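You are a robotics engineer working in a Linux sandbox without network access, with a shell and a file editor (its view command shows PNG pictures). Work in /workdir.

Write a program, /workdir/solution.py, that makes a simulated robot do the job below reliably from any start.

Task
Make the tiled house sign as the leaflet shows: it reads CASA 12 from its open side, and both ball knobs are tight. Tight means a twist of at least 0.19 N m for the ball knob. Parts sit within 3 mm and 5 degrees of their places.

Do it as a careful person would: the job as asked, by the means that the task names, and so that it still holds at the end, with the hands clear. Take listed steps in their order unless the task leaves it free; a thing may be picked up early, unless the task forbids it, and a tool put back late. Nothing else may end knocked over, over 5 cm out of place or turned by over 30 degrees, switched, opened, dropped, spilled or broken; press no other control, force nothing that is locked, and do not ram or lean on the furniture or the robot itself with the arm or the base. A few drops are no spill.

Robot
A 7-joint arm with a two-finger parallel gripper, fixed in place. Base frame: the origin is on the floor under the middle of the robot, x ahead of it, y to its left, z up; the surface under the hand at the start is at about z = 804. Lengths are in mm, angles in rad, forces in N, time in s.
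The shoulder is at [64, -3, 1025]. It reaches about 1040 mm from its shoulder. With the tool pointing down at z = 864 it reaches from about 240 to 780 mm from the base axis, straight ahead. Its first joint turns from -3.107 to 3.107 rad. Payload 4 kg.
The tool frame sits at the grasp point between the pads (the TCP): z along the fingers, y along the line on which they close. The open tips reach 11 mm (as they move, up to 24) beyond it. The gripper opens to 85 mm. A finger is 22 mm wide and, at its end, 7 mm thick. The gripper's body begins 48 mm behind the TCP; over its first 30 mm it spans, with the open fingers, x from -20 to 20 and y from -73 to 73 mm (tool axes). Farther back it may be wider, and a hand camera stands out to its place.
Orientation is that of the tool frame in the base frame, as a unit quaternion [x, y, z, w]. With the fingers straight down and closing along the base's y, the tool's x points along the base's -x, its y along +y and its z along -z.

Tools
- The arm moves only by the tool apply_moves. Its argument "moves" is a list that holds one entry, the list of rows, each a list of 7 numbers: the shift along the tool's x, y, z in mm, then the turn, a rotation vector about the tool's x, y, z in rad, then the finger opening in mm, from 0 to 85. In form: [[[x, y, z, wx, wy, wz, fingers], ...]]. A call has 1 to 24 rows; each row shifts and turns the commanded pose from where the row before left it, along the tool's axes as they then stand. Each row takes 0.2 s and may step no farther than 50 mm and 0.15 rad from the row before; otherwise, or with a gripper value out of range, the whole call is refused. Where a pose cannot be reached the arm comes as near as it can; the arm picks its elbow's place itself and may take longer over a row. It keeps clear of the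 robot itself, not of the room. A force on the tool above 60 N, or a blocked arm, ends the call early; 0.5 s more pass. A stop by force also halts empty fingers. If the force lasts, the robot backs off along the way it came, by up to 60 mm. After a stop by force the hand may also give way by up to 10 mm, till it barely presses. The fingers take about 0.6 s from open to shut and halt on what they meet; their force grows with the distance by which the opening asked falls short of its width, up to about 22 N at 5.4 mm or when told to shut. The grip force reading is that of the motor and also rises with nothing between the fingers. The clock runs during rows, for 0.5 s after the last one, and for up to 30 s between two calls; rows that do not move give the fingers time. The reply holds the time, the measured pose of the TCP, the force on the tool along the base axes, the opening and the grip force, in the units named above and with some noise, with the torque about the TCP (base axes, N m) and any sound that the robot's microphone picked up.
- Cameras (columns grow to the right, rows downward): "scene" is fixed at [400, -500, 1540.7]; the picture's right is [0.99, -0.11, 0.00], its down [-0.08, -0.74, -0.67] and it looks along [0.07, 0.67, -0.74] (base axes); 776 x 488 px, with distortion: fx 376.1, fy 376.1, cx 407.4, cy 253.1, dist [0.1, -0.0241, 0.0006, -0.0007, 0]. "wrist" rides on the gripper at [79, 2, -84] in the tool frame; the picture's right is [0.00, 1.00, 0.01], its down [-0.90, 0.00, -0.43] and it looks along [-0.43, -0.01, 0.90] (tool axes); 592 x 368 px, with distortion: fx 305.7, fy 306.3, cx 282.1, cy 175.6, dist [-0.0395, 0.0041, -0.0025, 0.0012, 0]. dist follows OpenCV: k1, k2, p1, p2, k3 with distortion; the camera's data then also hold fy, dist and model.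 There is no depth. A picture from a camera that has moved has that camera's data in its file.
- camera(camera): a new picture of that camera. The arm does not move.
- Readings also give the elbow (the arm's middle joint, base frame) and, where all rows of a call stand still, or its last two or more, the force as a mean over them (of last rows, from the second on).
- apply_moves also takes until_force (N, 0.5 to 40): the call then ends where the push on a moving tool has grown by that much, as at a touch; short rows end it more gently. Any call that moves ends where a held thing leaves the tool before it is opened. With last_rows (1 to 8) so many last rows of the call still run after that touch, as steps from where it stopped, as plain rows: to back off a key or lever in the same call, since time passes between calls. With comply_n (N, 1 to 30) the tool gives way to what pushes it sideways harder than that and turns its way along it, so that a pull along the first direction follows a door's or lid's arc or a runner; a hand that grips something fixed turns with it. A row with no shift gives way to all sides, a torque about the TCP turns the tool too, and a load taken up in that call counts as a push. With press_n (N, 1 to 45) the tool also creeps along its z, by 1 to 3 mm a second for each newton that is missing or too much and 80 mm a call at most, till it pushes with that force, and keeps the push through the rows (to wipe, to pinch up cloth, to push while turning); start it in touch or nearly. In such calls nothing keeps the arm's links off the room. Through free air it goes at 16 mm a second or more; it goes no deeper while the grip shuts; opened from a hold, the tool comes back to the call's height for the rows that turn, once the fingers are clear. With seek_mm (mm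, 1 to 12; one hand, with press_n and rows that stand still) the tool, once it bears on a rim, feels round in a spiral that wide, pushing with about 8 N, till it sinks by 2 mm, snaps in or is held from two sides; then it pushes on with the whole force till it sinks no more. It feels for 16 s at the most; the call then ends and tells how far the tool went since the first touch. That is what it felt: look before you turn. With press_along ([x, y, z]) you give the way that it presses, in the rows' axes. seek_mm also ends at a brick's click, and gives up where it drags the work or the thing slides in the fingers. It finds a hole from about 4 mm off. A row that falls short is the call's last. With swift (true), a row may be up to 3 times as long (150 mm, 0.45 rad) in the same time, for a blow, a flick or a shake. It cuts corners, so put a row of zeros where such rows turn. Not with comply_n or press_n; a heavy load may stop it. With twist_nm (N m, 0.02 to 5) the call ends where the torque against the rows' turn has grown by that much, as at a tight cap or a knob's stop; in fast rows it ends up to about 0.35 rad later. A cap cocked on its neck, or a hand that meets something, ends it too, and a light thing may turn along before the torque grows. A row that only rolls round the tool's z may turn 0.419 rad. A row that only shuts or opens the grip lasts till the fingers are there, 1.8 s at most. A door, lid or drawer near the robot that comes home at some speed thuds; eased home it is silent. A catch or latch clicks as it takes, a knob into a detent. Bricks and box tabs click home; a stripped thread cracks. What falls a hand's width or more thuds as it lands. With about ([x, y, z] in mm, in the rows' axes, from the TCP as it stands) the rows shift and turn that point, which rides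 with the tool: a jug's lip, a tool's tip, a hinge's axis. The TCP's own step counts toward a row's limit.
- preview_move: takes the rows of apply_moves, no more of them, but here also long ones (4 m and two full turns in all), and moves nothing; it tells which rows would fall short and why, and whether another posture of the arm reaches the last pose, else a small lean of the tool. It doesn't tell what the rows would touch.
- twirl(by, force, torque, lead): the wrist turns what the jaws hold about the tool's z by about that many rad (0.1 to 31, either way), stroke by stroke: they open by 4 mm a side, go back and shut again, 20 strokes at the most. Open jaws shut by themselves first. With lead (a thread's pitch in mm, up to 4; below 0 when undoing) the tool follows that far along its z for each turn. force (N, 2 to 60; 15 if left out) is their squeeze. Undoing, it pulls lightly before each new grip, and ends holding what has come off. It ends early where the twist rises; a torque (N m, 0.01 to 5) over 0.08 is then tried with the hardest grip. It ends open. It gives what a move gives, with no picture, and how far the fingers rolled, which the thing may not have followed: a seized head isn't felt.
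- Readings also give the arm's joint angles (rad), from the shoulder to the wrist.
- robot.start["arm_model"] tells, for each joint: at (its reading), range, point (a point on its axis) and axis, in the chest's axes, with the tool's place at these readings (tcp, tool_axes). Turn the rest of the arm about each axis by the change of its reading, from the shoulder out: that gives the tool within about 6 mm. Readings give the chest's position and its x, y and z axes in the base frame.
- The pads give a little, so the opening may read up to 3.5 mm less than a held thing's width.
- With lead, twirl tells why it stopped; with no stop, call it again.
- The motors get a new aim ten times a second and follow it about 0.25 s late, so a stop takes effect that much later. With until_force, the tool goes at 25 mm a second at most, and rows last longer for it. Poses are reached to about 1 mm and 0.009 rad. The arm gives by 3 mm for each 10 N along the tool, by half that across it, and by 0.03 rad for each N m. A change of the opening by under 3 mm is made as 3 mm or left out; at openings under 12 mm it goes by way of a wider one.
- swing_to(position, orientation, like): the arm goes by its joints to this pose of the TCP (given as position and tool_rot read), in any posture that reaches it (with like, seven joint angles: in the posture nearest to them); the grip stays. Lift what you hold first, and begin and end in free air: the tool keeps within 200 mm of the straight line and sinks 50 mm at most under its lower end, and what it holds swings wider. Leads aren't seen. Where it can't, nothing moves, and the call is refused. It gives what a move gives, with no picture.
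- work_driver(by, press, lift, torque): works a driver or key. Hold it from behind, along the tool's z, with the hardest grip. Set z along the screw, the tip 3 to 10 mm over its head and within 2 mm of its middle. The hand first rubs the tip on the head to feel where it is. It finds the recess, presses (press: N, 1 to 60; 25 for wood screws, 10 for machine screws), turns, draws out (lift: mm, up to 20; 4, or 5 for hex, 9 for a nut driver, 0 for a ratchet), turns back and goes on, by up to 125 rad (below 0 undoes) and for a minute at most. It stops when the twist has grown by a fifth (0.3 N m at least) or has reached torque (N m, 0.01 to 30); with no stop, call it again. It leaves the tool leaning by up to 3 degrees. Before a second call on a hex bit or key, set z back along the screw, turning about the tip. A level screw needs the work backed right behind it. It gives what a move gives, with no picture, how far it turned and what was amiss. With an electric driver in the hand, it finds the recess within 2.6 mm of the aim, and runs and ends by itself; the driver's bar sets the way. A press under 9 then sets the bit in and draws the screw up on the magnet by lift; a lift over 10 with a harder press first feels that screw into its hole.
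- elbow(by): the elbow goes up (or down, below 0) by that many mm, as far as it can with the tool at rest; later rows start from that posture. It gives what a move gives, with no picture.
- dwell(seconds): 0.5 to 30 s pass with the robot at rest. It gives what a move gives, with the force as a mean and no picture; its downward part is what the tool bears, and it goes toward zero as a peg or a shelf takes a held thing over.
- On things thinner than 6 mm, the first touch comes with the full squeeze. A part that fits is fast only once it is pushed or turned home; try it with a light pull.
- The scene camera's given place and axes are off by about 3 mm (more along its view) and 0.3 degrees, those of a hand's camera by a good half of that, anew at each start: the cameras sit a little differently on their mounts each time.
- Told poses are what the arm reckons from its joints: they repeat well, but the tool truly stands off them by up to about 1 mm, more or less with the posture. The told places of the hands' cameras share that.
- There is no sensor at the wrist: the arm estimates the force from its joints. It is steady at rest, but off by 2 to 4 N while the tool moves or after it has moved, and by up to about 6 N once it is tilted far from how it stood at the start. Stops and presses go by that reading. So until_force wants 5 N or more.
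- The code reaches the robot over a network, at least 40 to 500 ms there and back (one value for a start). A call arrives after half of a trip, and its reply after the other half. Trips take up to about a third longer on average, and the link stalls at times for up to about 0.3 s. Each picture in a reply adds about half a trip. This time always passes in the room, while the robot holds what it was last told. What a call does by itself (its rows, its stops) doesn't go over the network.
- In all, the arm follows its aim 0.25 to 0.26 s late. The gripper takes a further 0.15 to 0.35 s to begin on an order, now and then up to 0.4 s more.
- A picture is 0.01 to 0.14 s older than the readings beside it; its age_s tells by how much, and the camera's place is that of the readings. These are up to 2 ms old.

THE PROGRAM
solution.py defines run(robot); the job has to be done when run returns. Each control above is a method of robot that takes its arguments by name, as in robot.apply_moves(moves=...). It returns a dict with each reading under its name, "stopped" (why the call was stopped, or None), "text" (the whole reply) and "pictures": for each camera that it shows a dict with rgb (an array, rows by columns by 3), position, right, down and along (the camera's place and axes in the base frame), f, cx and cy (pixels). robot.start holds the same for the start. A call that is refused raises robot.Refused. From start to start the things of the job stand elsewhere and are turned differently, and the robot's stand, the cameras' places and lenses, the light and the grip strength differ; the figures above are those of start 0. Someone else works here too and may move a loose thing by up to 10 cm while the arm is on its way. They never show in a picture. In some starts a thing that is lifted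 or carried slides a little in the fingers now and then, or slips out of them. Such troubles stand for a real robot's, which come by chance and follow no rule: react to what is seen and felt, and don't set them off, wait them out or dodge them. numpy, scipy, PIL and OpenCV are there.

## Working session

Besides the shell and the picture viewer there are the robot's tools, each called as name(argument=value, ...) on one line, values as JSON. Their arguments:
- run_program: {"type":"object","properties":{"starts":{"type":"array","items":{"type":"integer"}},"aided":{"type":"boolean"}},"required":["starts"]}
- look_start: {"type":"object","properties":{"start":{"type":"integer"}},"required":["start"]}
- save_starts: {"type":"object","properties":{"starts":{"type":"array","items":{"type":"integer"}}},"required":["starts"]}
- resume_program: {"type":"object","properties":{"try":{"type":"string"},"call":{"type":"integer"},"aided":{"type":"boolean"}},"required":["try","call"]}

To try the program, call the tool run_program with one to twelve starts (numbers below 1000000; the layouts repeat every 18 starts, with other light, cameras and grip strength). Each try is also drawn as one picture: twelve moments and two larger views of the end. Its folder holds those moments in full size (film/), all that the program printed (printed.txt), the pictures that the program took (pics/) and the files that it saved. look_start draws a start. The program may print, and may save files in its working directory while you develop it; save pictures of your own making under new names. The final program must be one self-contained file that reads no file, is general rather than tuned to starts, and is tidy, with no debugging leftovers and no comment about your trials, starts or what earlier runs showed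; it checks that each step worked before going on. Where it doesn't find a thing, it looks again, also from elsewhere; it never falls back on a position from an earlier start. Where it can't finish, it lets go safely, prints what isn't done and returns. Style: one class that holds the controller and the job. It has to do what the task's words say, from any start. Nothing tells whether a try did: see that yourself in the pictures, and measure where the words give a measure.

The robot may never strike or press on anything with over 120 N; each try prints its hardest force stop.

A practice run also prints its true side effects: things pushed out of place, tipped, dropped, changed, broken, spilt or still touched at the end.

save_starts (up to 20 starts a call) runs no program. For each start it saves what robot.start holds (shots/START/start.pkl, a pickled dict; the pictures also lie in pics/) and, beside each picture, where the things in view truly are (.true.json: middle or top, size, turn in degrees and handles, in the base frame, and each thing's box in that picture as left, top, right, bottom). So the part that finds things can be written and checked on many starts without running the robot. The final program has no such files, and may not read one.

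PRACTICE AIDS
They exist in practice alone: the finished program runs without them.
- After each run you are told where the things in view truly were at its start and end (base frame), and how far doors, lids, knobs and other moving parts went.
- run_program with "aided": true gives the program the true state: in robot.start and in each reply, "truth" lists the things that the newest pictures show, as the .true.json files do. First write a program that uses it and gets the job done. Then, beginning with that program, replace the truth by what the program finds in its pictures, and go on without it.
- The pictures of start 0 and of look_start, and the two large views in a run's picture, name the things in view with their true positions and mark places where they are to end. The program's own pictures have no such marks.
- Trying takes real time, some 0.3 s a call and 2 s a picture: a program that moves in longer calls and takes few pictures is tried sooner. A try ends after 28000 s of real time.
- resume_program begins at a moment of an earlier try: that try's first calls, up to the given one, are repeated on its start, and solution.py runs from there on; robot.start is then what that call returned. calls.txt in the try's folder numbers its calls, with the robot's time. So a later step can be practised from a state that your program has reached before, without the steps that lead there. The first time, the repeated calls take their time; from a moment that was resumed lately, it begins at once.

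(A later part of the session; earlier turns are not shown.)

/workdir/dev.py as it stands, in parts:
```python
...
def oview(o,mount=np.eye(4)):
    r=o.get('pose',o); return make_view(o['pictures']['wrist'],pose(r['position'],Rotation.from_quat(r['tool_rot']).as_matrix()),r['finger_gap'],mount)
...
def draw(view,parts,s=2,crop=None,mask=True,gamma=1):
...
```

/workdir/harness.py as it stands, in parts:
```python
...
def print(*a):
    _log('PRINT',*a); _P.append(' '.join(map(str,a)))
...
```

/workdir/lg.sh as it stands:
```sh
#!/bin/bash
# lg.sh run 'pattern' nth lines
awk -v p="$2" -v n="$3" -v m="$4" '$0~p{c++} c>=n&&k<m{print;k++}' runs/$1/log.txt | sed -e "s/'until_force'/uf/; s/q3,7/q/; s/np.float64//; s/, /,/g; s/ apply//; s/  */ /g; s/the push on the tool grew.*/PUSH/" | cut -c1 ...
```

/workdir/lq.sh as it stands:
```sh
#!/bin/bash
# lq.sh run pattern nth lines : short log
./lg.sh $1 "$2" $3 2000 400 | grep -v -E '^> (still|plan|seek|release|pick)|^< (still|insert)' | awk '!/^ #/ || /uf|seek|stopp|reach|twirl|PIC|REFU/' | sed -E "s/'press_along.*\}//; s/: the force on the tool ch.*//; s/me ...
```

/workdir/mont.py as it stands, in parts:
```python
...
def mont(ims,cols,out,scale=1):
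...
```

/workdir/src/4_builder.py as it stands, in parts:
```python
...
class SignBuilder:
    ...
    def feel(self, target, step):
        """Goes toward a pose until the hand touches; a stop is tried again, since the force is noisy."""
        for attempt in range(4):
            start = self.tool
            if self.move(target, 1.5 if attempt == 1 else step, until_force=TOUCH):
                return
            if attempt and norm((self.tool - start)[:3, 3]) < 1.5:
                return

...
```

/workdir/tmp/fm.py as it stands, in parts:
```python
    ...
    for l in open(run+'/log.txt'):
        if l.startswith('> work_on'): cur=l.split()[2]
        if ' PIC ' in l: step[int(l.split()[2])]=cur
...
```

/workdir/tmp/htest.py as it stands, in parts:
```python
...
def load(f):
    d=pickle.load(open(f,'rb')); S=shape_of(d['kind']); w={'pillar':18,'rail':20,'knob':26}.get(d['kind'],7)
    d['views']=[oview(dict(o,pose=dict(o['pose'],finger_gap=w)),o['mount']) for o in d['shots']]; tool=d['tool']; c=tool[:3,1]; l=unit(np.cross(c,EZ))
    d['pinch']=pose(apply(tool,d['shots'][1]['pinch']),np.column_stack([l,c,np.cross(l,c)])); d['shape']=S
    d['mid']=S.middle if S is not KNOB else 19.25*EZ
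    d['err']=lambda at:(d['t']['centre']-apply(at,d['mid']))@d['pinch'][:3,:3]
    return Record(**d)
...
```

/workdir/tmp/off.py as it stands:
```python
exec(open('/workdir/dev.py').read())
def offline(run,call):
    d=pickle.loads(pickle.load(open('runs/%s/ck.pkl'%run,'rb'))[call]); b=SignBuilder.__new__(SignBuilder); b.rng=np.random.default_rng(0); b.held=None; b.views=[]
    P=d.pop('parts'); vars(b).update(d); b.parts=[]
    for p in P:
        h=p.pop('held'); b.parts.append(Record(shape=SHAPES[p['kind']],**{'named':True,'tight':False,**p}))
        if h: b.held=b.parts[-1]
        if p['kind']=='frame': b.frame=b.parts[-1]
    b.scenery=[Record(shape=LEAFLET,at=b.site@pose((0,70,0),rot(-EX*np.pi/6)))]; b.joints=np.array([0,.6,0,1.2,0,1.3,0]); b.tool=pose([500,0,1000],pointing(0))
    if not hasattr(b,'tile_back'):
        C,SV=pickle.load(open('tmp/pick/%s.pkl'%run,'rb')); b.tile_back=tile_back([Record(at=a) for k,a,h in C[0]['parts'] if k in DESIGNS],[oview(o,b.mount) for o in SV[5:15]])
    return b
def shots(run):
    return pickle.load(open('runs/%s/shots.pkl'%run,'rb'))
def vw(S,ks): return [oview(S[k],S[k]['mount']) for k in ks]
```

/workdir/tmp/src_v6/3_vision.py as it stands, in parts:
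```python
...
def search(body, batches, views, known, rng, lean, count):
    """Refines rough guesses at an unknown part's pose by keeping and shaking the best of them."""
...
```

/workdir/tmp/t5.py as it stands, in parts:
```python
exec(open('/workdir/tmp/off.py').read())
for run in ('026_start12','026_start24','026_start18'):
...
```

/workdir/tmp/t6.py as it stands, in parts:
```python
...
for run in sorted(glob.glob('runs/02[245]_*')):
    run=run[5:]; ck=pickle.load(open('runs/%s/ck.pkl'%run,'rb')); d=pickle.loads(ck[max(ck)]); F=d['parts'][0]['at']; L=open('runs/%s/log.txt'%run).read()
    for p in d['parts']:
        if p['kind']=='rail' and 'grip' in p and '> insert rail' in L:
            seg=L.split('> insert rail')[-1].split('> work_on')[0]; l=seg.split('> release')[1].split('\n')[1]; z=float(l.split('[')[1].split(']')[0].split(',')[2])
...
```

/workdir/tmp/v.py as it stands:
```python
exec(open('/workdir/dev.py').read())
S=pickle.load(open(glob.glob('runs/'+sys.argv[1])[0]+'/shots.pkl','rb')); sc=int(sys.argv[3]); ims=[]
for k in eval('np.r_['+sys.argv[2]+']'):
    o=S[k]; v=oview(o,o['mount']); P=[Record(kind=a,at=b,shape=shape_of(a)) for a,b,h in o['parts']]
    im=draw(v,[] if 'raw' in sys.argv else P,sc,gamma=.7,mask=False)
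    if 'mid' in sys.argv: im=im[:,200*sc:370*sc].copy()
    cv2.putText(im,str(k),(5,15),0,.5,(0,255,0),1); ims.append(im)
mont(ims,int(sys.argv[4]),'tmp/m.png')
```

run_program(starts=[19,22,28,33], aided=true)

```text
start 19: the program ran to its end; ended at 2358 s after 1158 calls; force stops 0; side effects: none; picture: runs/027_start19/film.png
truly, at the start (base frame, mm): sign frame middle [662.0, 38.0, 859.0], turned -97.0 degrees; letter s tile middle [589.0, 355.0, 854.0], turned -74.0 degrees; lemon tile middle [596.0, -287.0, 854.0], turned 109.0 degrees; number one tile middle [494.0, -269.0, 854.0], turned 117.0 degrees; letter a tile middle [680.0, 369.0, 854.0], turned -73.0 degrees; flower tile middle [580.0, -241.0, 854.0], turned -76.0 degrees; pillar middle [486.0, 356.0, 855.0], turned 159.0 degrees; letter a tile middle [645.0, -354.0, 854.0], turned -76.0 degrees; number two tile middle [684.0, 313.0, 854.0], turned 107.0 degrees; lemon tile middle [583.0, 416.0, 854.0], turned 105.0 degrees; letter c tile middle [648.0, 440.0, 854.0], turned -73.0 degrees; pillar middle [443.0, -319.0, 855.0], turned 93.0 degrees; top rail middle [520.0, -14.0, 843.0], turned -120.0 degrees; ball knob middle [645.0, 285.0, 829.0], turned 54.0 degrees; ball knob middle [563.0, -322.0, 829.0], turned -170.0 degrees; right tile rack middle [536.0, -316.0, 824.0], turned -75.0 degrees
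truly, at the end (base frame, mm): sign frame middle [662.0, 37.0, 859.0], turned -97.0 degrees; letter s tile middle [667.0, 76.0, 852.0], turned -97.0 degrees; lemon tile middle [480.0, 217.0, 812.0], turned -135.0 degrees; number one tile middle [460.0, 122.0, 846.0], turned -166.0 degrees; letter a tile middle [671.0, 115.0, 852.0], turned -97.0 degrees; flower tile middle [658.0, -2.0, 852.0], turned -97.0 degrees; pillar middle [686.0, 233.0, 853.0], turned 141.0 degrees; letter a tile middle [662.0, 37.0, 852.0], turned -97.0 degrees; number two tile middle [648.0, -79.0, 852.0], turned -97.0 degrees; lemon tile middle [681.0, 192.0, 852.0], turned -97.0 degrees; letter c tile middle [676.0, 154.0, 852.0], turned -97.0 degrees; pillar middle [637.0, -157.0, 853.0], turned 73.0 degrees; top rail middle [663.0, 37.0, 912.0], turned -97.0 degrees; ball knob middle [686.0, 232.0, 915.0], turned 107.0 degrees; ball knob middle [638.0, -157.0, 915.0], turned -61.0 degrees; right tile rack middle [541.0, -321.0, 824.0], turned -75.0 degrees
S: the part slipped out of the fingers x1; S: it is no longer where it was x1; 1: the part slipped out of the fingers x1; 1: it is no longer where it was x1; 1: a pose was not reached x3; 1: the hand cannot get at it x3; FAILED 1 x1; 2: the part slipped out of the fingers x1; 2: it is no longer where it was x1; lemon: the part slipped out of the finge x1; lemon: it is no longer where it was x1; lemon: it is not under the hand x1; lemon: the fingers did not get hold of i x6; FAILED lemon x1; pillar: it is not under the hand x1; pillar: the part slipped out of the fing x2; pillar: it is no longer where it was x2; rail: the part slipped out of the finger x1; rail: it is no longer where it was x1; knob: it is no longer where it was x1

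start 22: the program ran to its end; ended at 3322 s after 1387 calls; force stops 3, the hardest at 90 N; side effects: none; picture: runs/027_start22/film.png
truly, at the start (base frame, mm): sign frame middle [600.0, 156.0, 852.0], turned -84.0 degrees; letter s tile middle [525.0, 499.0, 847.0], turned -69.0 degrees; lemon tile middle [600.0, -174.0, 847.0], turned -69.0 degrees; number one tile middle [470.0, -130.0, 847.0], turned 108.0 degrees; letter a tile middle [438.0, 533.0, 847.0], turned 94.0 degrees; flower tile middle [578.0, -99.0, 847.0], turned 109.0 degrees; pillar middle [403.0, 475.0, 848.0], turned -101.0 degrees; letter a tile middle [539.0, 429.0, 847.0], turned -74.0 degrees; number two tile middle [590.0, -247.0, 847.0], turned -77.0 degrees; lemon tile middle [513.0, 559.0, 847.0], turned -71.0 degrees; letter c tile middle [466.0, 473.0, 847.0], turned -80.0 degrees; pillar middle [408.0, -199.0, 848.0], turned -134.0 degrees; top rail middle [460.0, 129.0, 836.0], turned -91.0 degrees; ball knob middle [406.0, 372.0, 822.0], turned 59.0 degrees; ball knob middle [446.0, -287.0, 822.0], turned -179.0 degrees; rail rest middle [438.0, 151.0, 811.0], turned -79.0 degrees
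truly, at the end (base frame, mm): sign frame middle [600.0, 156.0, 852.0], turned -84.0 degrees; letter s tile middle [495.0, 490.0, 821.0], turned -77.0 degrees; lemon tile middle [586.0, 312.0, 845.0], turned -85.0 degrees; number one tile middle [608.0, 79.0, 845.0], turned -85.0 degrees; letter a tile middle [394.0, 523.0, 813.0], turned 112.0 degrees; flower tile middle [573.0, -22.0, 808.0], turned -174.0 degrees; pillar middle [581.0, 351.0, 846.0], turned -67.0 degrees; letter a tile middle [593.0, 234.0, 845.0], turned -85.0 degrees; number two tile middle [612.0, 40.0, 845.0], turned -85.0 degrees; lemon tile middle [365.0, 233.0, 805.0], turned -147.0 degrees; letter c tile middle [403.0, 445.0, 813.0], turned -65.0 degrees; pillar middle [620.0, -39.0, 846.0], turned -95.0 degrees; top rail middle [601.0, 155.0, 905.0], turned -84.0 degrees; ball knob middle [582.0, 351.0, 908.0], turned -129.0 degrees; ball knob middle [619.0, -39.0, 908.0], turned 32.0 degrees; right tile rack middle [509.0, -195.0, 817.0], turned -74.0 degrees
truly, parts that move: calculator four key slides from 0 (shut) to 2 (open) mm: -0 at the start, -0 to -0 on the way, -0 at the end
mon: the part slipped out of the finge x1; lemon: it is no longer where it was x1; C: the part slipped out of the fingers x1; C: it is no longer where it was x3; C: the fingers did not get hold of it x1; C: a pose was not reached x3; FAILED C x1; S: it is no longer where it was x1; S: it is nowhere to be seen x1; FAILED S x1; A: it is no longer where it was x1; A: the hand cannot get at it x6; A: the fingers did not get hold of it x3; FAILED A x1; flower: the part slipped out of the fing x1; flower: it is no longer where it was x1; flower: it is nowhere to be seen x1; FAILED flower x1; lemon: the hand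 cannot get at it x10; FAILED lemon x1; pillar: the part slipped out of the fing x2; pillar: it is no longer where it was x3; rail: the part slipped out of the finger x1; rail: it is no longer where it was x1; knob: the part slipped out of the finger x2; knob: it is no longer where it was x2

start 28: the program ran to its end; ended at 4224 s after 1378 calls; force stops 0; side effects: sign pillar0 on the floor; picture: runs/027_start28/film.png
truly, at the start (base frame, mm): sign frame middle [522.0, 114.0, 854.0], turned -86.0 degrees; letter s tile middle [453.0, 390.0, 850.0], turned -92.0 degrees; lemon tile middle [528.0, -237.0, 850.0], turned 99.0 degrees; number one tile middle [378.0, 496.0, 850.0], turned -79.0 degrees; letter a tile middle [477.0, 507.0, 850.0], turned 88.0 degrees; flower tile middle [499.0, -178.0, 850.0], turned 77.0 degrees; pillar middle [311.0, 508.0, 850.0], turned 69.0 degrees; letter a tile middle [410.0, 434.0, 850.0], turned -100.0 degrees; number two tile middle [484.0, -308.0, 850.0], turned -78.0 degrees; lemon tile middle [475.0, 441.0, 850.0], turned -91.0 degrees; letter c tile middle [419.0, -199.0, 850.0], turned 79.0 degrees; pillar middle [337.0, -195.0, 850.0], turned -35.0 degrees; top rail middle [371.0, 77.0, 843.0], turned -88.0 degrees; ball knob middle [443.0, 503.0, 825.0], turned -33.0 degrees; ball knob middle [354.0, -314.0, 825.0], turned 157.0 degrees; rail rest middle [374.0, 93.0, 813.0], turned -94.0 degrees
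truly, at the end (base frame, mm): sign frame middle [521.0, 114.0, 854.0], turned -86.0 degrees; letter s tile middle [518.0, 153.0, 848.0], turned -86.0 degrees; lemon tile middle [510.0, 270.0, 848.0], turned -85.0 degrees; number one tile middle [527.0, 36.0, 848.0], turned -86.0 degrees; letter a tile middle [516.0, 191.0, 848.0], turned -86.0 degrees; flower tile middle [524.0, 75.0, 848.0], turned -86.0 degrees; pillar middle [296.0, 262.0, 12.0], turned -166.0 degrees; letter a tile middle [414.0, 288.0, 822.0], turned -97.0 degrees; number two tile middle [407.0, -69.0, 812.0], turned -177.0 degrees; lemon tile middle [455.0, 302.0, 822.0], turned -90.0 degrees; letter c tile middle [480.0, -134.0, 808.0], turned 86.0 degrees; pillar middle [536.0, -81.0, 848.0], turned -95.0 degrees; top rail middle [521.0, 115.0, 913.0], turned -86.0 degrees; ball knob middle [507.0, 309.0, 908.0], turned -45.0 degrees; ball knob middle [537.0, -81.0, 925.0], turned 130.0 degrees; left tile rack middle [395.0, 444.0, 819.0], turned -92.0 degrees
truly, parts that move: calculator four key slides from 0 (shut) to 2 (open) mm: -0 at the start, -0 to -0 on the way, -0 at the end; calculator seven key slides from 0 (shut) to 2 (open) mm: -0 at the start, -0 to -0 on the way, -0 at the end
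lemon: the part slipped out of the finge x2; lemon: it is no longer where it was x2; C: the part slipped out of the fingers x1; C: it is no longer where it was x1; C: it is nowhere to be seen x1; FAILED C x1; A: the part slipped out of the fingers x1; A: it is no longer where it was x1; A: it is nowhere to be seen x1; FAILED A x1; 2: the part slipped out of the fingers x1; 2: it is no longer where it was x1; 2: it is nowhere to be seen x1; FAILED 2 x1; lemon: it found no way there; nothing mo x1; lemon: it is nowhere to be seen x1; FAILED lemon x1; pillar: the part slipped out of the fing x1; pillar: it is no longer where it was x1; pillar: it is nowhere to be seen x1; FAILED pillar x1; knob: it is no longer where it was x3; knob: it is not under the hand x1; knob: it is nowhere to be seen x1; FAILED knob x1

start 33: the program ran to its end; ended at 2911 s after 1568 calls; force stops 0; side effects: sign knob0 on the floor; calculator k1 was pressed out of turn; calculator kclear was pressed out of turn; picture: runs/027_start33/film.png
truly, at the start (base frame, mm): sign frame middle [543.0, 83.0, 840.0], turned -88.0 degrees; letter s tile middle [544.0, -244.0, 836.0], turned 87.0 degrees; lemon tile middle [427.0, -202.0, 836.0], turned 88.0 degrees; number one tile middle [526.0, 429.0, 836.0], turned -102.0 degrees; letter a tile middle [456.0, 508.0, 836.0], turned 94.0 degrees; flower tile middle [437.0, 444.0, 836.0], turned 74.0 degrees; pillar middle [411.0, 484.0, 836.0], turned 168.0 degrees; letter a tile middle [521.0, 350.0, 836.0], turned -102.0 degrees; number two tile middle [523.0, -312.0, 836.0], turned 99.0 degrees; lemon tile middle [549.0, 479.0, 836.0], turned 78.0 degrees; letter c tile middle [522.0, -179.0, 836.0], turned 97.0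 degrees; pillar middle [370.0, -250.0, 836.0], turned -29.0 degrees; top rail middle [407.0, 59.0, 829.0], turned 79.0 degrees; ball knob middle [352.0, 322.0, 803.0], turned 39.0 degrees; ball knob middle [478.0, -173.0, 811.0], turned 52.0 degrees; rail rest middle [423.0, 67.0, 799.0], turned -93.0 degrees
truly, at the end (base frame, mm): 
lemon: the part slipped out of the finge x1; lemon: it is no longer where it was x1; lemon: the hand cannot get at it x1; lemon: a pose was not reached x2; lemon: it found no way there; nothing mo x4; FAILED lemon x1; S: the part slipped out of the fingers x1; S: the fingers did not get hold of it x3; S: it is no longer where it was x1; S: the hand cannot get at it x4; FAILED S x1; A: the part slipped out of the fingers x1; A: it is no longer where it was x3; 1: it is no longer where it was x1; pillar: it is no longer where it was x2; pillar: the fingers did not get hold of  x5; knob: the part slipped out of the finger x1; knob: it is no longer where it was x2; knob: it is not under the hand x1; knob: the fingers did not get hold of it x3; knob: it is nowhere to be seen x1; FAILED knob x1
```

```bash
cd /workdir && cat > tmp/story.py <<'E'
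import pickle,sys,re,numpy as np
# story.py run pattern nth maxlines : truth changes + findings
run=sys.argv[1]; S=pickle.load(open('runs/%s/shots.pkl'%run,'rb')); on=0; c=0; out=[]; seen={}; line=''
for l in open('runs/%s/log.txt'%run):
    l=l.replace('np.float64','').replace(', ',',').replace('.0,',',').replace('.0]',']')
    if l.startswith('> work_on'):
        if line: out.append(line)
        line=''; on=bool(re.search(sys.argv[2],l))
    if ' PIC ' in l:
        k=int(l.split()[2])
        for t in S[k]['truth'] or []:
            if not re.search('tile|pillar|knob|rail|frame',t['name']): continue
            v=np.array(t['centre']); L=seen.setdefault(t['name'],[])
            if all(np.abs(v-w).max()>3 for w in L[-(4 if re.search('a tile|lemon|pillar|knob',t['name']) else 1):]):
                L.append(v)
                if on and v[2]<935: line+=' {%s %s t%s}'%(t['name'].replace('letter ','').replace(' tile','').replace('number ',''),','.join('%d'%x for x in v),t.get('tilt'))
        if on and not line.endswith('.'): line+=' p%d.'%k
    elif on:
        if l.startswith('< find'): line+=' find'+l.split()[3][0]+(' '+','.join('%d'%float(x) for x in l.split('[')[1].split(']')[0].split())+' t'+l.split('tilt ')[1].split('.')[0] if 'True' in l and 'tilt' in l else '') if len(l.split())>3 else ''
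        elif l.startswith('< seek') and '[(' in l: line+=' S'+l.split('[(')[1].split('),(')[0].strip().replace("'",'')[:40]
        elif l.startswith('< plan'): line+=' plan'+l.split(None,3)[3].strip().replace("'tilt',",'t')
        elif l.startswith(('DROP','> insert','> set_down','> tip_up')): line+=' '+l.strip('> ').split()[0]
        elif l.startswith('PRINT'): line+=' !'+l.split(':')[-1].strip()[-22:]
        elif 'stopped' in l and 'until_force' not in l and 'twirl' not in l: line+=' STOP'+l.split()[0]
out.append(line); print('\n'.join(o[:int(sys.argv[4]) if len(sys.argv)>4 else 260] for o in [o for o in out if o][:int(sys.argv[3])]))
E
python3 tmp/story.py 027_start19 'work_on 1 ' 7; python3 tmp/story.py 027_start19 'lemon .156' 6;  python3 tmp/story.py 027_start28 'work_on (C|2|A .0|lemon .156)' 20
```

```text
 p64. findT 494,-269,816 t0 plan((1.5),16,t0) p65. insert DROP !ped out of the fingers
 {one 510,-164,812 t90} p66. S1,(1.13),[509,-127,811],90 findF !no longer where it was
 p73. findT 508,-126,811 t89 plan((9.3),16,t2) p75. !a pose was not reached
 !a pose was not reached
 !a pose was not reached
 set_down
 p76. findT 509,-127,811 t89 plan((6.9),16,t5) p78. set_down
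 p100. findT 596,-287,816 t0 plan((1.5),16,t0) p101. insert DROP !ped out of the fingers
 {lemon 550,-261,829 t76} p102. Slemon,(0.95),[585,-248,820],76 findF !no longer where it was
 p105. findT 584,-248,818 t75 plan((3.0),16,t31) p107. {pillar 447,-323,855 t0} {ball knob 568,-330,828 t77} p108. {lemon 681,192,852 t0} p109. set_down
 {lemon 480,217,812 t90} p110. findT 458,243,808 t0 plan((1.4),16,t5) p111. ! is not under the hand
 p112. findT 459,237,804 t3 plan((3.3),16,t4) p114. !did not get hold of it
 p115. findT 462,233,800 t4 plan((4.9),16,t22) p117. !did not get hold of it
 p29. findT 419,-198,812 t0 plan((1.4),16,t5) p30. insert DROP !ped out of the fingers
 {c 480,-134,808 t90} p31. findF !no longer where it was
 p38. Slemon,(0.9),[566,50,816],34 ! is nowhere to be seen !PRINT FAILED C
 p87. SC,(0.92),[554,65,839],58 ! is nowhere to be seen !PRINT FAILED A
 p127. findT 483,-307,812 t0 plan((1.1),16,t0) p128. insert DROP !ped out of the fingers
 {two 449,-127,819 t107} p129. findF !no longer where it was
 p136. S1,(0.77),[695,-512,829],88)] p146. SA,(0.75),[698,617,813],57)] p156. ! is nowhere to be seen !PRINT FAILED 2
 p166. Slemon,(0.83),[456,-162,829],74 findF !no longer where it was
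 p174. findT 456,-161,829 t73 plan((6.6),16,t32) p176. DROP !ped out of the fingers
 {two 407,-69,812 t89} p177. !y there; nothing moved
 p180. ! is nowhere to be seen !PRINT FAILED lemon
```

```bash
cd /workdir && ./lg.sh 027_start19 'stand_up 1' 1 24 200 | grep "^ #" | tail -9;  python3 tmp/story.py 027_start19 'work_on 1 ' 12 | tail -3; ./lq.sh 027_start19 'stand_up lemon' 1 16; python3 tmp/v.py 027_start19 79,105,107,108,109,110 1 3
```

```text
 #351 PIC 75
 #352 681.6 8 {uf: 6.0} [510.7,-185.3,832.2] F [0.0,0.6,0.2] Mz -0.01 gap 51.1 q 0.195 -0.967
 #353 683.0 2 [510.7,-185.3,832.6] F [0.6,0.7,0.4] Mz -0.05 gap 35.1 q 0.195 -0.967 mean force: [0.27,0.75,0.39]
 #354 684.6 5 {uf: 18.0} [510.7,-184.9,857.5] F [0.3,0.3,-2.3] Mz 0.0 gap 35.1 q 0.208 -0.977
 #355 686.5 3 [510.5,-184.7,961.0] F [0.1,1.1,-0.5] Mz -0.1 gap 35.1 q 0.241 -1.016
 #356 691.9 24 [369.4,112.0,1025.5] F [0.1,1.7,-0.6] Mz -0.06 gap 35.1 q -0.209 2.077
 #357 696.5 6 [371.9,109.6,1027.5] F [1.3,3.8,-1.6] Mz 0.06 gap 35.1 q -1.52 2.299 out of reach,approached as far as the arm can: row 5 (row 5: joint 4 at its end (1 is at the shoulder); short by 2.0 
 #358 698.6 3 [371.8,110.2,1048.1] F [0.1,2.4,-0.5] Mz -0.01 gap 35.1 q -1.752 1.801
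 #359 704.2 swing [371.9,109.5,1048.2] F [0.6,2.5,-2.5] Mz 0.05 gap 35.1 q -0.01 2.183
 {one 460,122,846 t180} p81. findT 460,121,883 t0 ! hand cannot get at it
 p82. findT 460,121,883 t0 ! hand cannot get at it
 p83. findT 460,122,882 t0 ! hand cannot get at it !PRINT FAILED 1
> stand_up lemon call 539
< plan_grasp 0.1s ((3.0),16,'tilt',31)
p107  fit tile 0.86 [ 0.1 0.13 -0.31] [ 0. -0. 2.9]
 #546 1046.7 8 {uf: 6.0} [523.1,-271.6,848.7] F [-0.7,0.4,0.5] gap 51.1 q -0.024 1.827 stopped in row 8
 #547 1047.5 1 {uf: 6.0} [524.3,-271.3,849.1] F [-0.4,0.7,2.2] gap 51.7 q -0.031 1.84
 #549 1051.0 5 {uf: 18.0} [524.2,-270.9,871.9] F [0.4,0.2,-1.5] gap 35.1 q -0.002 1.768
p108 p109  fit tile 0.63 [ 0. 0.17 -0.01] [-4.3 -0. 0.1]
 hand lemon 0.63 [ 0.41 0.16 -2.28] [ -4.3 -58.2 0.2] foot [ 3.78 -0.09 -2.17]
> set_down call 557
 #561 1069.6 5 {uf: 6.0} [443.7,252.9,884.3] F [0.3,-3.1,0.7] gap 35.1 q 0.035 0.798
 #562 1070.8 3 {uf: 6.0} [443.8,253.2,881.5] F [1.5,-2.7,1.7] gap 35.1 q 0.037 0.791
> work_on lemon (156.0,0,6.0) call 564
> find lemon call 564
p110  fit tile 0.45 [3.72 1.36 0.03] [-0.1 0.1 3.8]
< find 0.2s True [458.16 243.68 808.31] tilt 0.0 in frame [-180.35 -227.34 0.03]
< plan_grasp 0.0s ((1.4),16,'tilt',5)
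```

View /workdir/tmp/m.png

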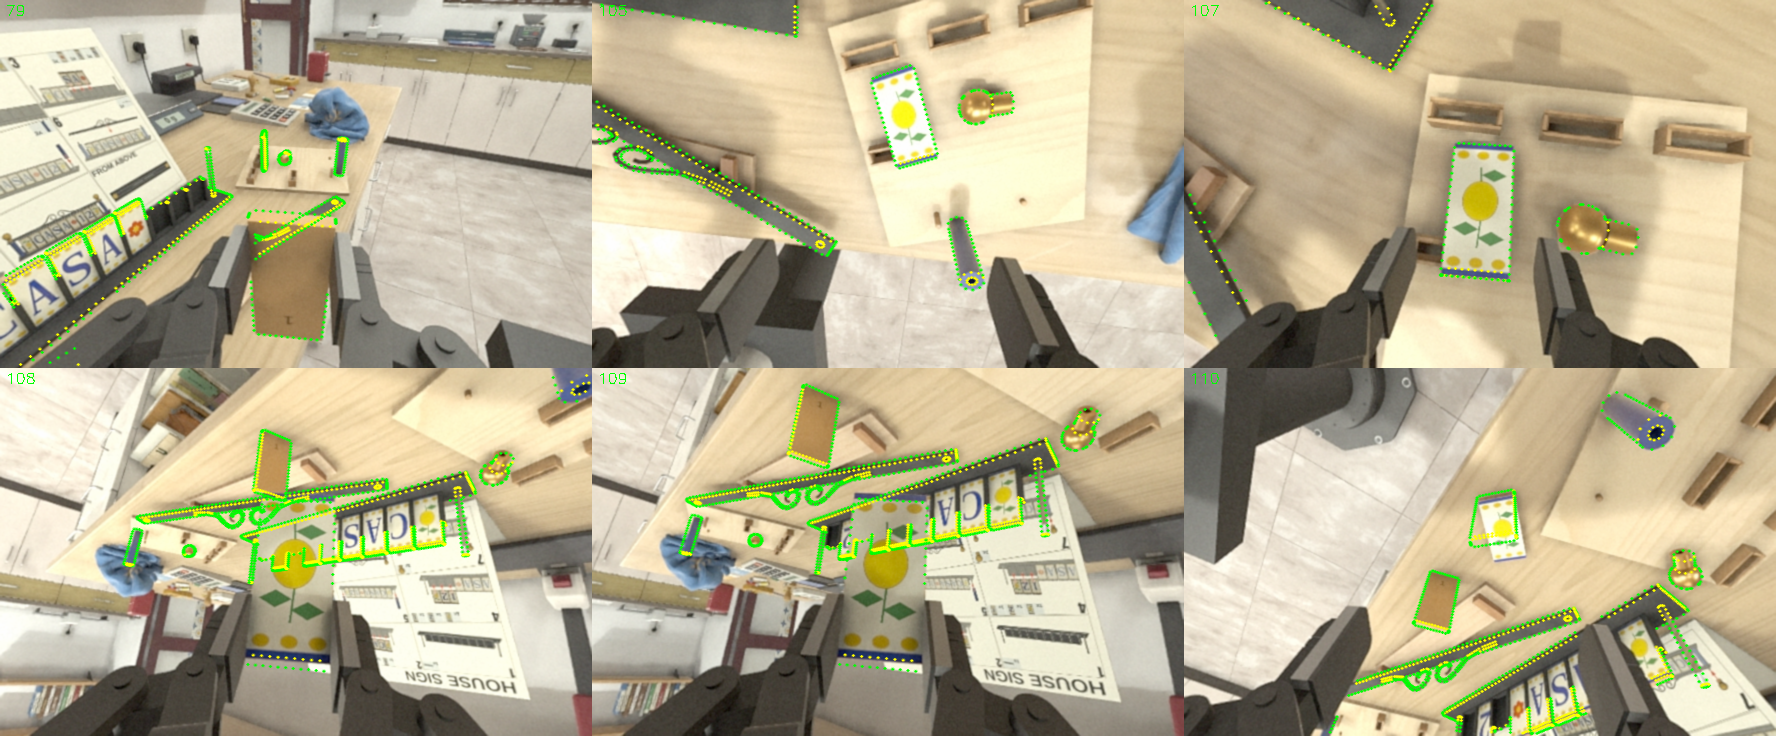

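```bash
cd /workdir && python3 tmp/story.py 027_start22 'work_on (C|S|A .0|flower|lemon .156)' 30 200 | cut -c1-200; python3 tmp/story.py 027_start28 'work_on A' 8 200
```

```text
 p29. findT 461,471,809 t0 plan((1.2),16,t0) p30. insert DROP !ped out of the fingers
 {s 495,490,821 t77} {pillar 336,470,815 t98} {c 402,447,813 t90} p31. SA,(1.25),[429,536,813],89 Slemon,(1.18),[367,432,814],90 p34. SA,(1.28),[429,537,814],90 SC,(1.13),[446,537,840],62 findF !no lo
 p38. findT 445,537,839 t62 plan((9.6),16,t3) p40. set_down
 {lemon 355,259,809 t96} p43. SC,(1.02),[326,235,805],84 findF !no longer where it was
 p47. findT 326,234,805 t84 plan((4.0),16,t34) p49. !did not get hold of it
 p50. findT 326,234,805 t84 plan((4.7),16,t25) p52. {lemon 585,312,845 t0} p54. set_down
 {lemon 354,275,839 t180} p55. Sflower,(0.84),[353,275,802],0 p58. Slemon,(0.91),[353,275,802],0 findF !no longer where it was
 p62. SA,(1.28),[429,537,813],90 SC,(0.98),[458,482,830],78 p72. findT 458,482,829 t78 plan((10.8),16,t8) p74. set_down STOP#329 !a pose was not reached
 p77. set_down STOP#338 !a pose was not reached
 p79. set_down STOP#347 !a pose was not reached !PRINT FAILED C set_down
 p86. SA,(1.32),[429,537,813],90 findF !no longer where it was
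 p93. SA,(1.28),[429,537,813],90 p103. SA,(1.27),[429,537,813],90 p113. SA,(1.29),[429,537,813],89 ! is nowhere to be seen !PRINT FAILED S
 p123. SA,(1.29),[429,537,814],90 findF !no longer where it was
 p126. findT 429,536,813 t90 ! hand cannot get at it
 p128. findT 428,536,812 t89 plan((8.3),8,t60) p130. !did not get hold of it
 p131. findT 428,537,814 t89 ! hand cannot get at it
 p133. findT 428,536,813 t90 ! hand cannot get at it
 p135. findT 428,537,814 t89 ! hand cannot get at it
 p137. findT 428,536,813 t89 ! hand cannot get at it
 p139. findT 429,536,813 t89 plan((8.9),8,t60) p141. !did not get hold of it
 p142. findT 427,537,813 t89 plan((11.3),8,t61) p144. !did not get hold of it
 p145. findT 427,537,814 t89 ! hand cannot get at it !PRINT FAILED A
 p147. findT 577,-99,809 t0 plan((1.5),16,t0) p148. insert DROP !ped out of the fingers
 {flower 573,-22,808 t90} p149. SS,(1.0),[577,-59,808],90 p152. findF !no longer where it was
 p156. Slemon,(1.01),[344,265,805],90)] p166. ! is nowhere to be seen !PRINT FAILED flower
 p196. findT 366,431,813 t89 ! hand cannot get at it
 p198. findT 366,431,814 t88 ! hand cannot get at it
 p200. findT 366,431,813 t89 ! hand cannot get at it
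 p202. findT 366,432,813 t89 ! hand cannot get at it
 p204. findT 366,432,813 t90 ! hand cannot get at it
 p68. findT 409,434,812 t0 plan((1.3),16,t0) p69. insert DROP !ped out of the fingers
 {a 414,288,822 t90} p70. findF !no longer where it was
 p77. findT 476,507,811 t0 plan((1.3),16,t5) p78. insert p79.
 {a 516,191,848 t0} p81. findT 515,191,810 t0
 p87. SC,(0.92),[554,65,839],58 ! is nowhere to be seen !PRINT FAILED A
```

```bash
cd /workdir && cat > tmp/crop.py <<'E'
exec(open('/workdir/tmp/off.py').read())
# crop.py cols run:pics:x,y,z ...
ims=[]; C={}
for a in sys.argv[2:]:
    run,ks,c=a.split(':'); S=C.get(run) or shots(run); C={run:S}; c=np.array(eval(c),float)
    for k in eval('[%s]'%ks):
        v=oview(S[k],S[k]['mount']); im=draw(v,[],2,(c,300,300),False,.8); cv2.putText(im,str(k),(5,15),0,.5,(0,255,0),1); ims.append(im)
mont(ims,int(sys.argv[1]),'tmp/m.png')
E
python3 tmp/crop.py 6 027_start28:31,33,35:480,-134,808 027_start28:70,72,75:414,288,822 027_start28:129,131,133:449,-127,819 027_start22:31,33,86:495,490,821 027_start22:126,127,130:394,523,813 027_start22:196,197,200:403,445,813
```

```text
(no output)
```

View /workdir/tmp/m.png

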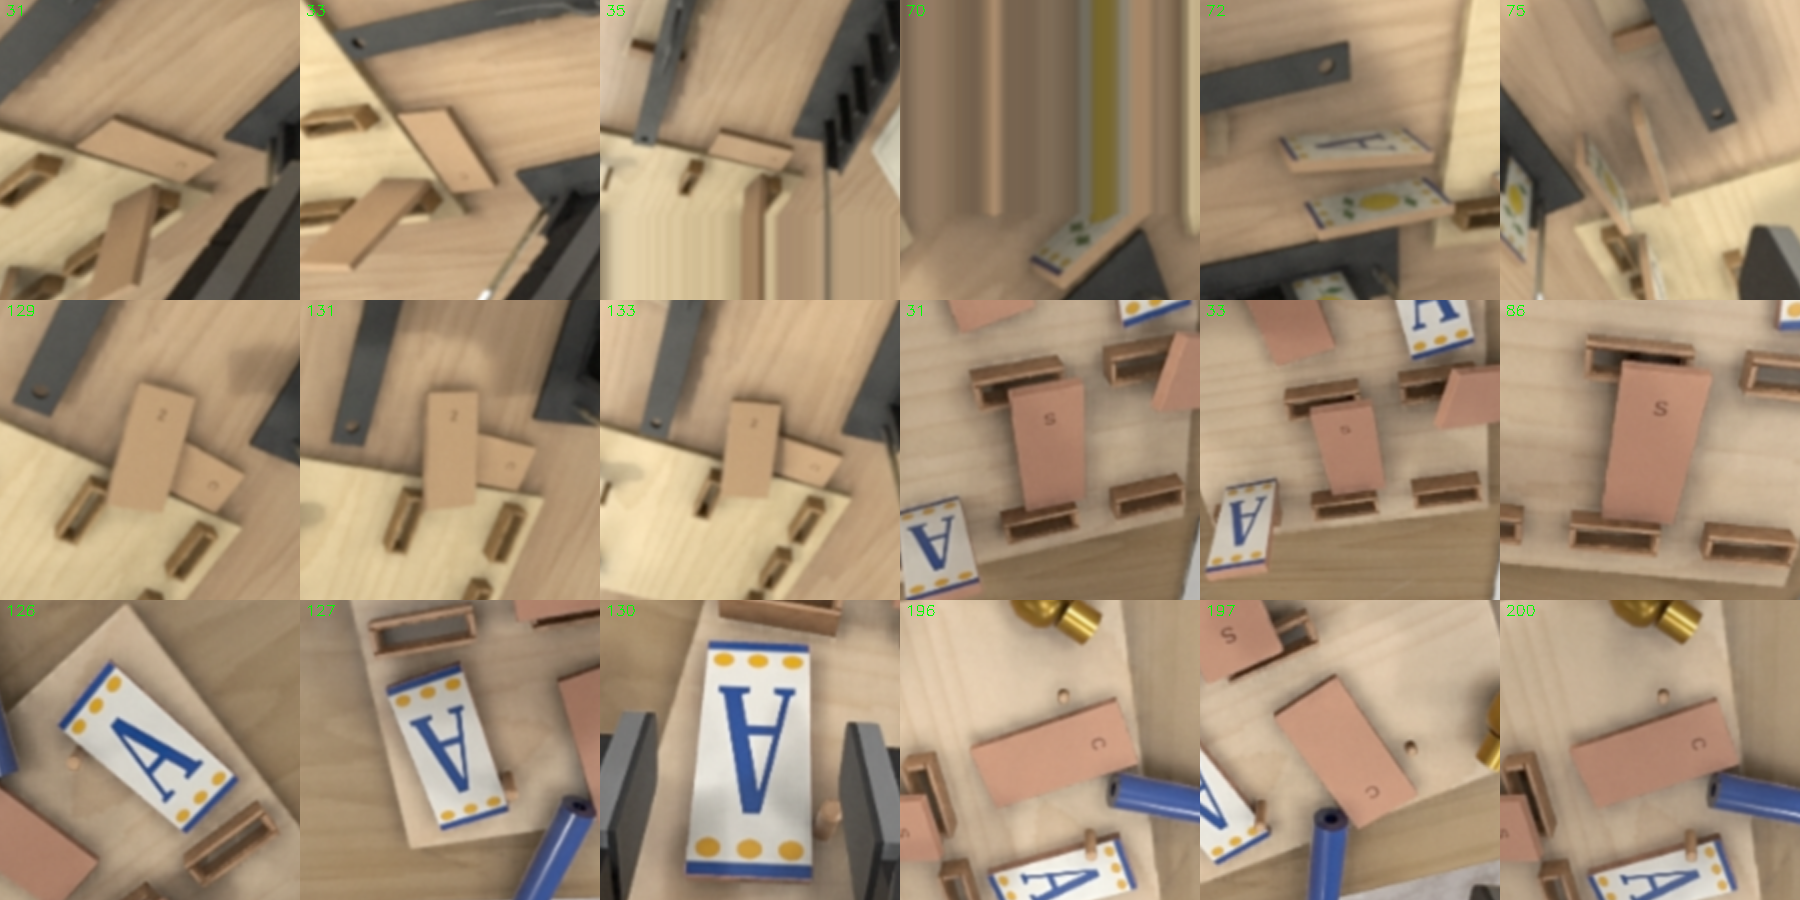

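```bash
cd /workdir && ls && wc -l src/*.py && cat build.sh && cat src/0_head.py src/1_geometry.py
```

```text
__pycache__
base.py
build.sh
cal0.py
dev.py
g1.py
g2.py
g3.py
harness.py
lg.sh
lq.sh
mont.py
par.sh
pics
runs
shots
solution.py
src
start0
tmp
vis0.py
   16 src/0_head.py
  140 src/1_geometry.py
  212 src/2_shapes.py
  375 src/3_vision.py
  682 src/4_builder.py
 1425 total
#!/bin/bash
# build.sh [extra files]: solution.py = src + harness (+extras);  build.sh final: src only
cd /workdir; if [ "$1" = final ]; then cat src/[0-8]_*.py > solution.py; else cat src/[0-8]_*.py harness.py "$@" > solution.py; fi; python3 -m py_compile solution.py
"""Assembles the tiled house sign: nine tiles, two pillars, the top rail and two ball knobs.

Lengths are in mm and angles in rad unless a name or comment says degrees.  A pose is a
4 x 4 matrix.  Everything is measured with the wrist camera against models of the parts.
"""
import itertools
from collections import Counter
from contextlib import suppress
from types import SimpleNamespace as Record

import cv2
import numpy as np
from scipy import ndimage
from scipy.spatial import cKDTree
from scipy.spatial.transform import Rotation

# ---------------------------------------------------------------------------- geometry

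EX, EY, EZ = np.eye(3)


def norm(v):
    return np.linalg.norm(v, axis=-1)


def unit(v):
    v = np.asarray(v, float)
    return v / np.maximum(norm(v), 1e-9)[..., None]


def rot(vector):
    return Rotation.from_rotvec(vector).as_matrix()


def rotvec(matrix):
    return Rotation.from_matrix(matrix).as_rotvec()


def pose(place=(0, 0, 0), axes=np.eye(3)):
    """Builds one pose, or a stack of them."""
    place, axes = np.asarray(place, float), np.asarray(axes, float)
    out = np.zeros(np.broadcast_shapes(place.shape[:-1], axes.shape[:-2]) + (4, 4))
    out[..., :3, :3], out[..., :3, 3], out[..., 3, 3] = axes, place, 1
    return out


def inverse(at):
    return np.linalg.inv(at)


def apply(at, points):
    """Takes points from a pose's own axes to the axes it is given in."""
    points = np.asarray(points, float)
    place = at[..., :3, 3] if points.ndim == 1 or at.ndim == 2 else at[..., None, :3, 3]
    return points @ np.swapaxes(at[..., :3, :3], -1, -2) + place


def shifted(at, by):
    return pose(at[..., :3, 3] + by, at[..., :3, :3])


def raised(at, height):
    """The same pose, no lower than the given height."""
    return shifted(at, np.maximum(height - at[..., 2, 3], 0)[..., None] * EZ)


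def yaw_of(direction):
    return np.arctan2(direction[..., 1], direction[..., 0])


def tilt_of(at):
    """The angle between a pose's z and the vertical line."""
    return np.arccos(np.minimum(np.abs(at[..., 2, 2]), 1))


def spun(at, count):
    """A pose turned to evenly spaced headings about its own z."""
    return at @ pose(axes=rot(np.outer(np.arange(count) * 2 * np.pi / count, EZ)))


def pointing(heading, pitch=0.0, roll=0.0):
    """Tool axes, fingers down, with the camera looking along the heading (all in degrees).

    A positive pitch swings the fingers toward the heading and so lowers the camera.
    """
    angles = np.stack(np.broadcast_arrays(heading, -np.asarray(pitch), roll), -1)
    return Rotation.from_euler("ZYX", angles, degrees=True).as_matrix() @ np.diag([-1.0, 1, -1])


def combos(*choices):
    """Every combination of the choices, one array for each."""
    return np.array(list(itertools.product(*choices)), float).T


def tip_reach(gap):
    """How far the finger tips stand beyond the TCP at an opening."""
    return np.sqrt(57.15 ** 2 - (gap / 2 - 5) ** 2) - 32.85


def split_turn(axes):
    """Splits tool axes into a heading and the lean of the fingers from straight down."""
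    fingers = axes[:, 2]
    hinge = np.cross(-EZ, fingers)
    lean = unit(hinge) * np.arctan2(norm(hinge), -fingers[2])
    return yaw_of(-rot(-lean) @ axes[:, 0]), lean


def path_between(start, end, step, turn, laps=0):
    """Evenly spaced poses from start to end; laps adds whole turns about the vertical."""
    (head0, lean0), (head1, lean1) = split_turn(start[:3, :3]), split_turn(end[:3, :3])
    sweep = (head1 - head0 + np.pi) % (2 * np.pi) - np.pi + 2 * np.pi * laps
    shift = end[:3, 3] - start[:3, 3]
    count = int(np.ceil(max(1, norm(shift) / step, (abs(sweep) + norm(lean1 - lean0)) / turn)))
    part = np.linspace(0, 1, count + 1)
    axes = rot(lean0 + np.outer(part, lean1 - lean0)) @ pointing(np.degrees(head0 + part * sweep))
    return pose(start[:3, 3] + np.outer(part, shift), axes)


def measure_arm(start):
    """The shoulder's place and the link lengths, from the robot's own arm model."""
    model = start["arm_model"]
    point, axis = np.array(model["point"]), unit(model["axis"])
    chest = np.array(start["chest position"])
    return Record(shoulder=chest + [point[0, 0], point[0, 1], point[1, 2]],
                  upper=abs((point[3] - point[1]) @ axis[2]),
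                  fore=abs((point[5] - point[3]) @ axis[4]),
                  hand=norm(model["tcp"] - point[5]))


def posture(arm, tools):
    """Rough elbow-up joint angles for tool poses."""
    fingers = tools[..., :3, 2]
    wrist = tools[..., :3, 3] - arm.hand * fingers - arm.shoulder
    q1 = yaw_of(wrist)
    bend = (norm(wrist) ** 2 - arm.upper ** 2 - arm.fore ** 2) / (2 * arm.upper * arm.fore)
    q4 = np.arccos(np.clip(bend, -1, 1))
    q2 = (np.arctan2(norm(wrist[..., :2]), wrist[..., 2])
          - np.arctan2(arm.fore * np.sin(q4), arm.upper + arm.fore * np.cos(q4)))
    slope = q2 + q4
    fore = np.stack([np.sin(slope) * np.cos(q1), np.sin(slope) * np.sin(q1), np.cos(slope)], -1)
    side = np.stack([-np.sin(q1), np.cos(q1), 0 * q1], -1)
    hinge = unit(np.cross(fore, fingers))
    q5 = np.arctan2((np.cross(hinge, side) * fore).sum(-1), (hinge * side).sum(-1))
    q6 = np.arccos(np.clip((fore * fingers).sum(-1), -1, 1))
    q7 = np.arctan2((hinge * tools[..., :3, 0]).sum(-1), -(hinge * tools[..., :3, 1]).sum(-1))
    return np.stack([q1, q2, 0 * q1, q4, q5, q6, q7], -1)


def slack(arm, tools):
    """The angle that each joint has left to its end or to being stretched; below 0 is out of reach."""
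    q = posture(arm, tools)
    low = np.array([-2.5, -1.0, -3.0, 0.15, -2.6, 0.15, -2.9])
    high = np.array([2.5, 2.0, 3.0, 2.45, 2.6, 1.98, 2.9])
    return np.minimum(q - low, high - q)
```

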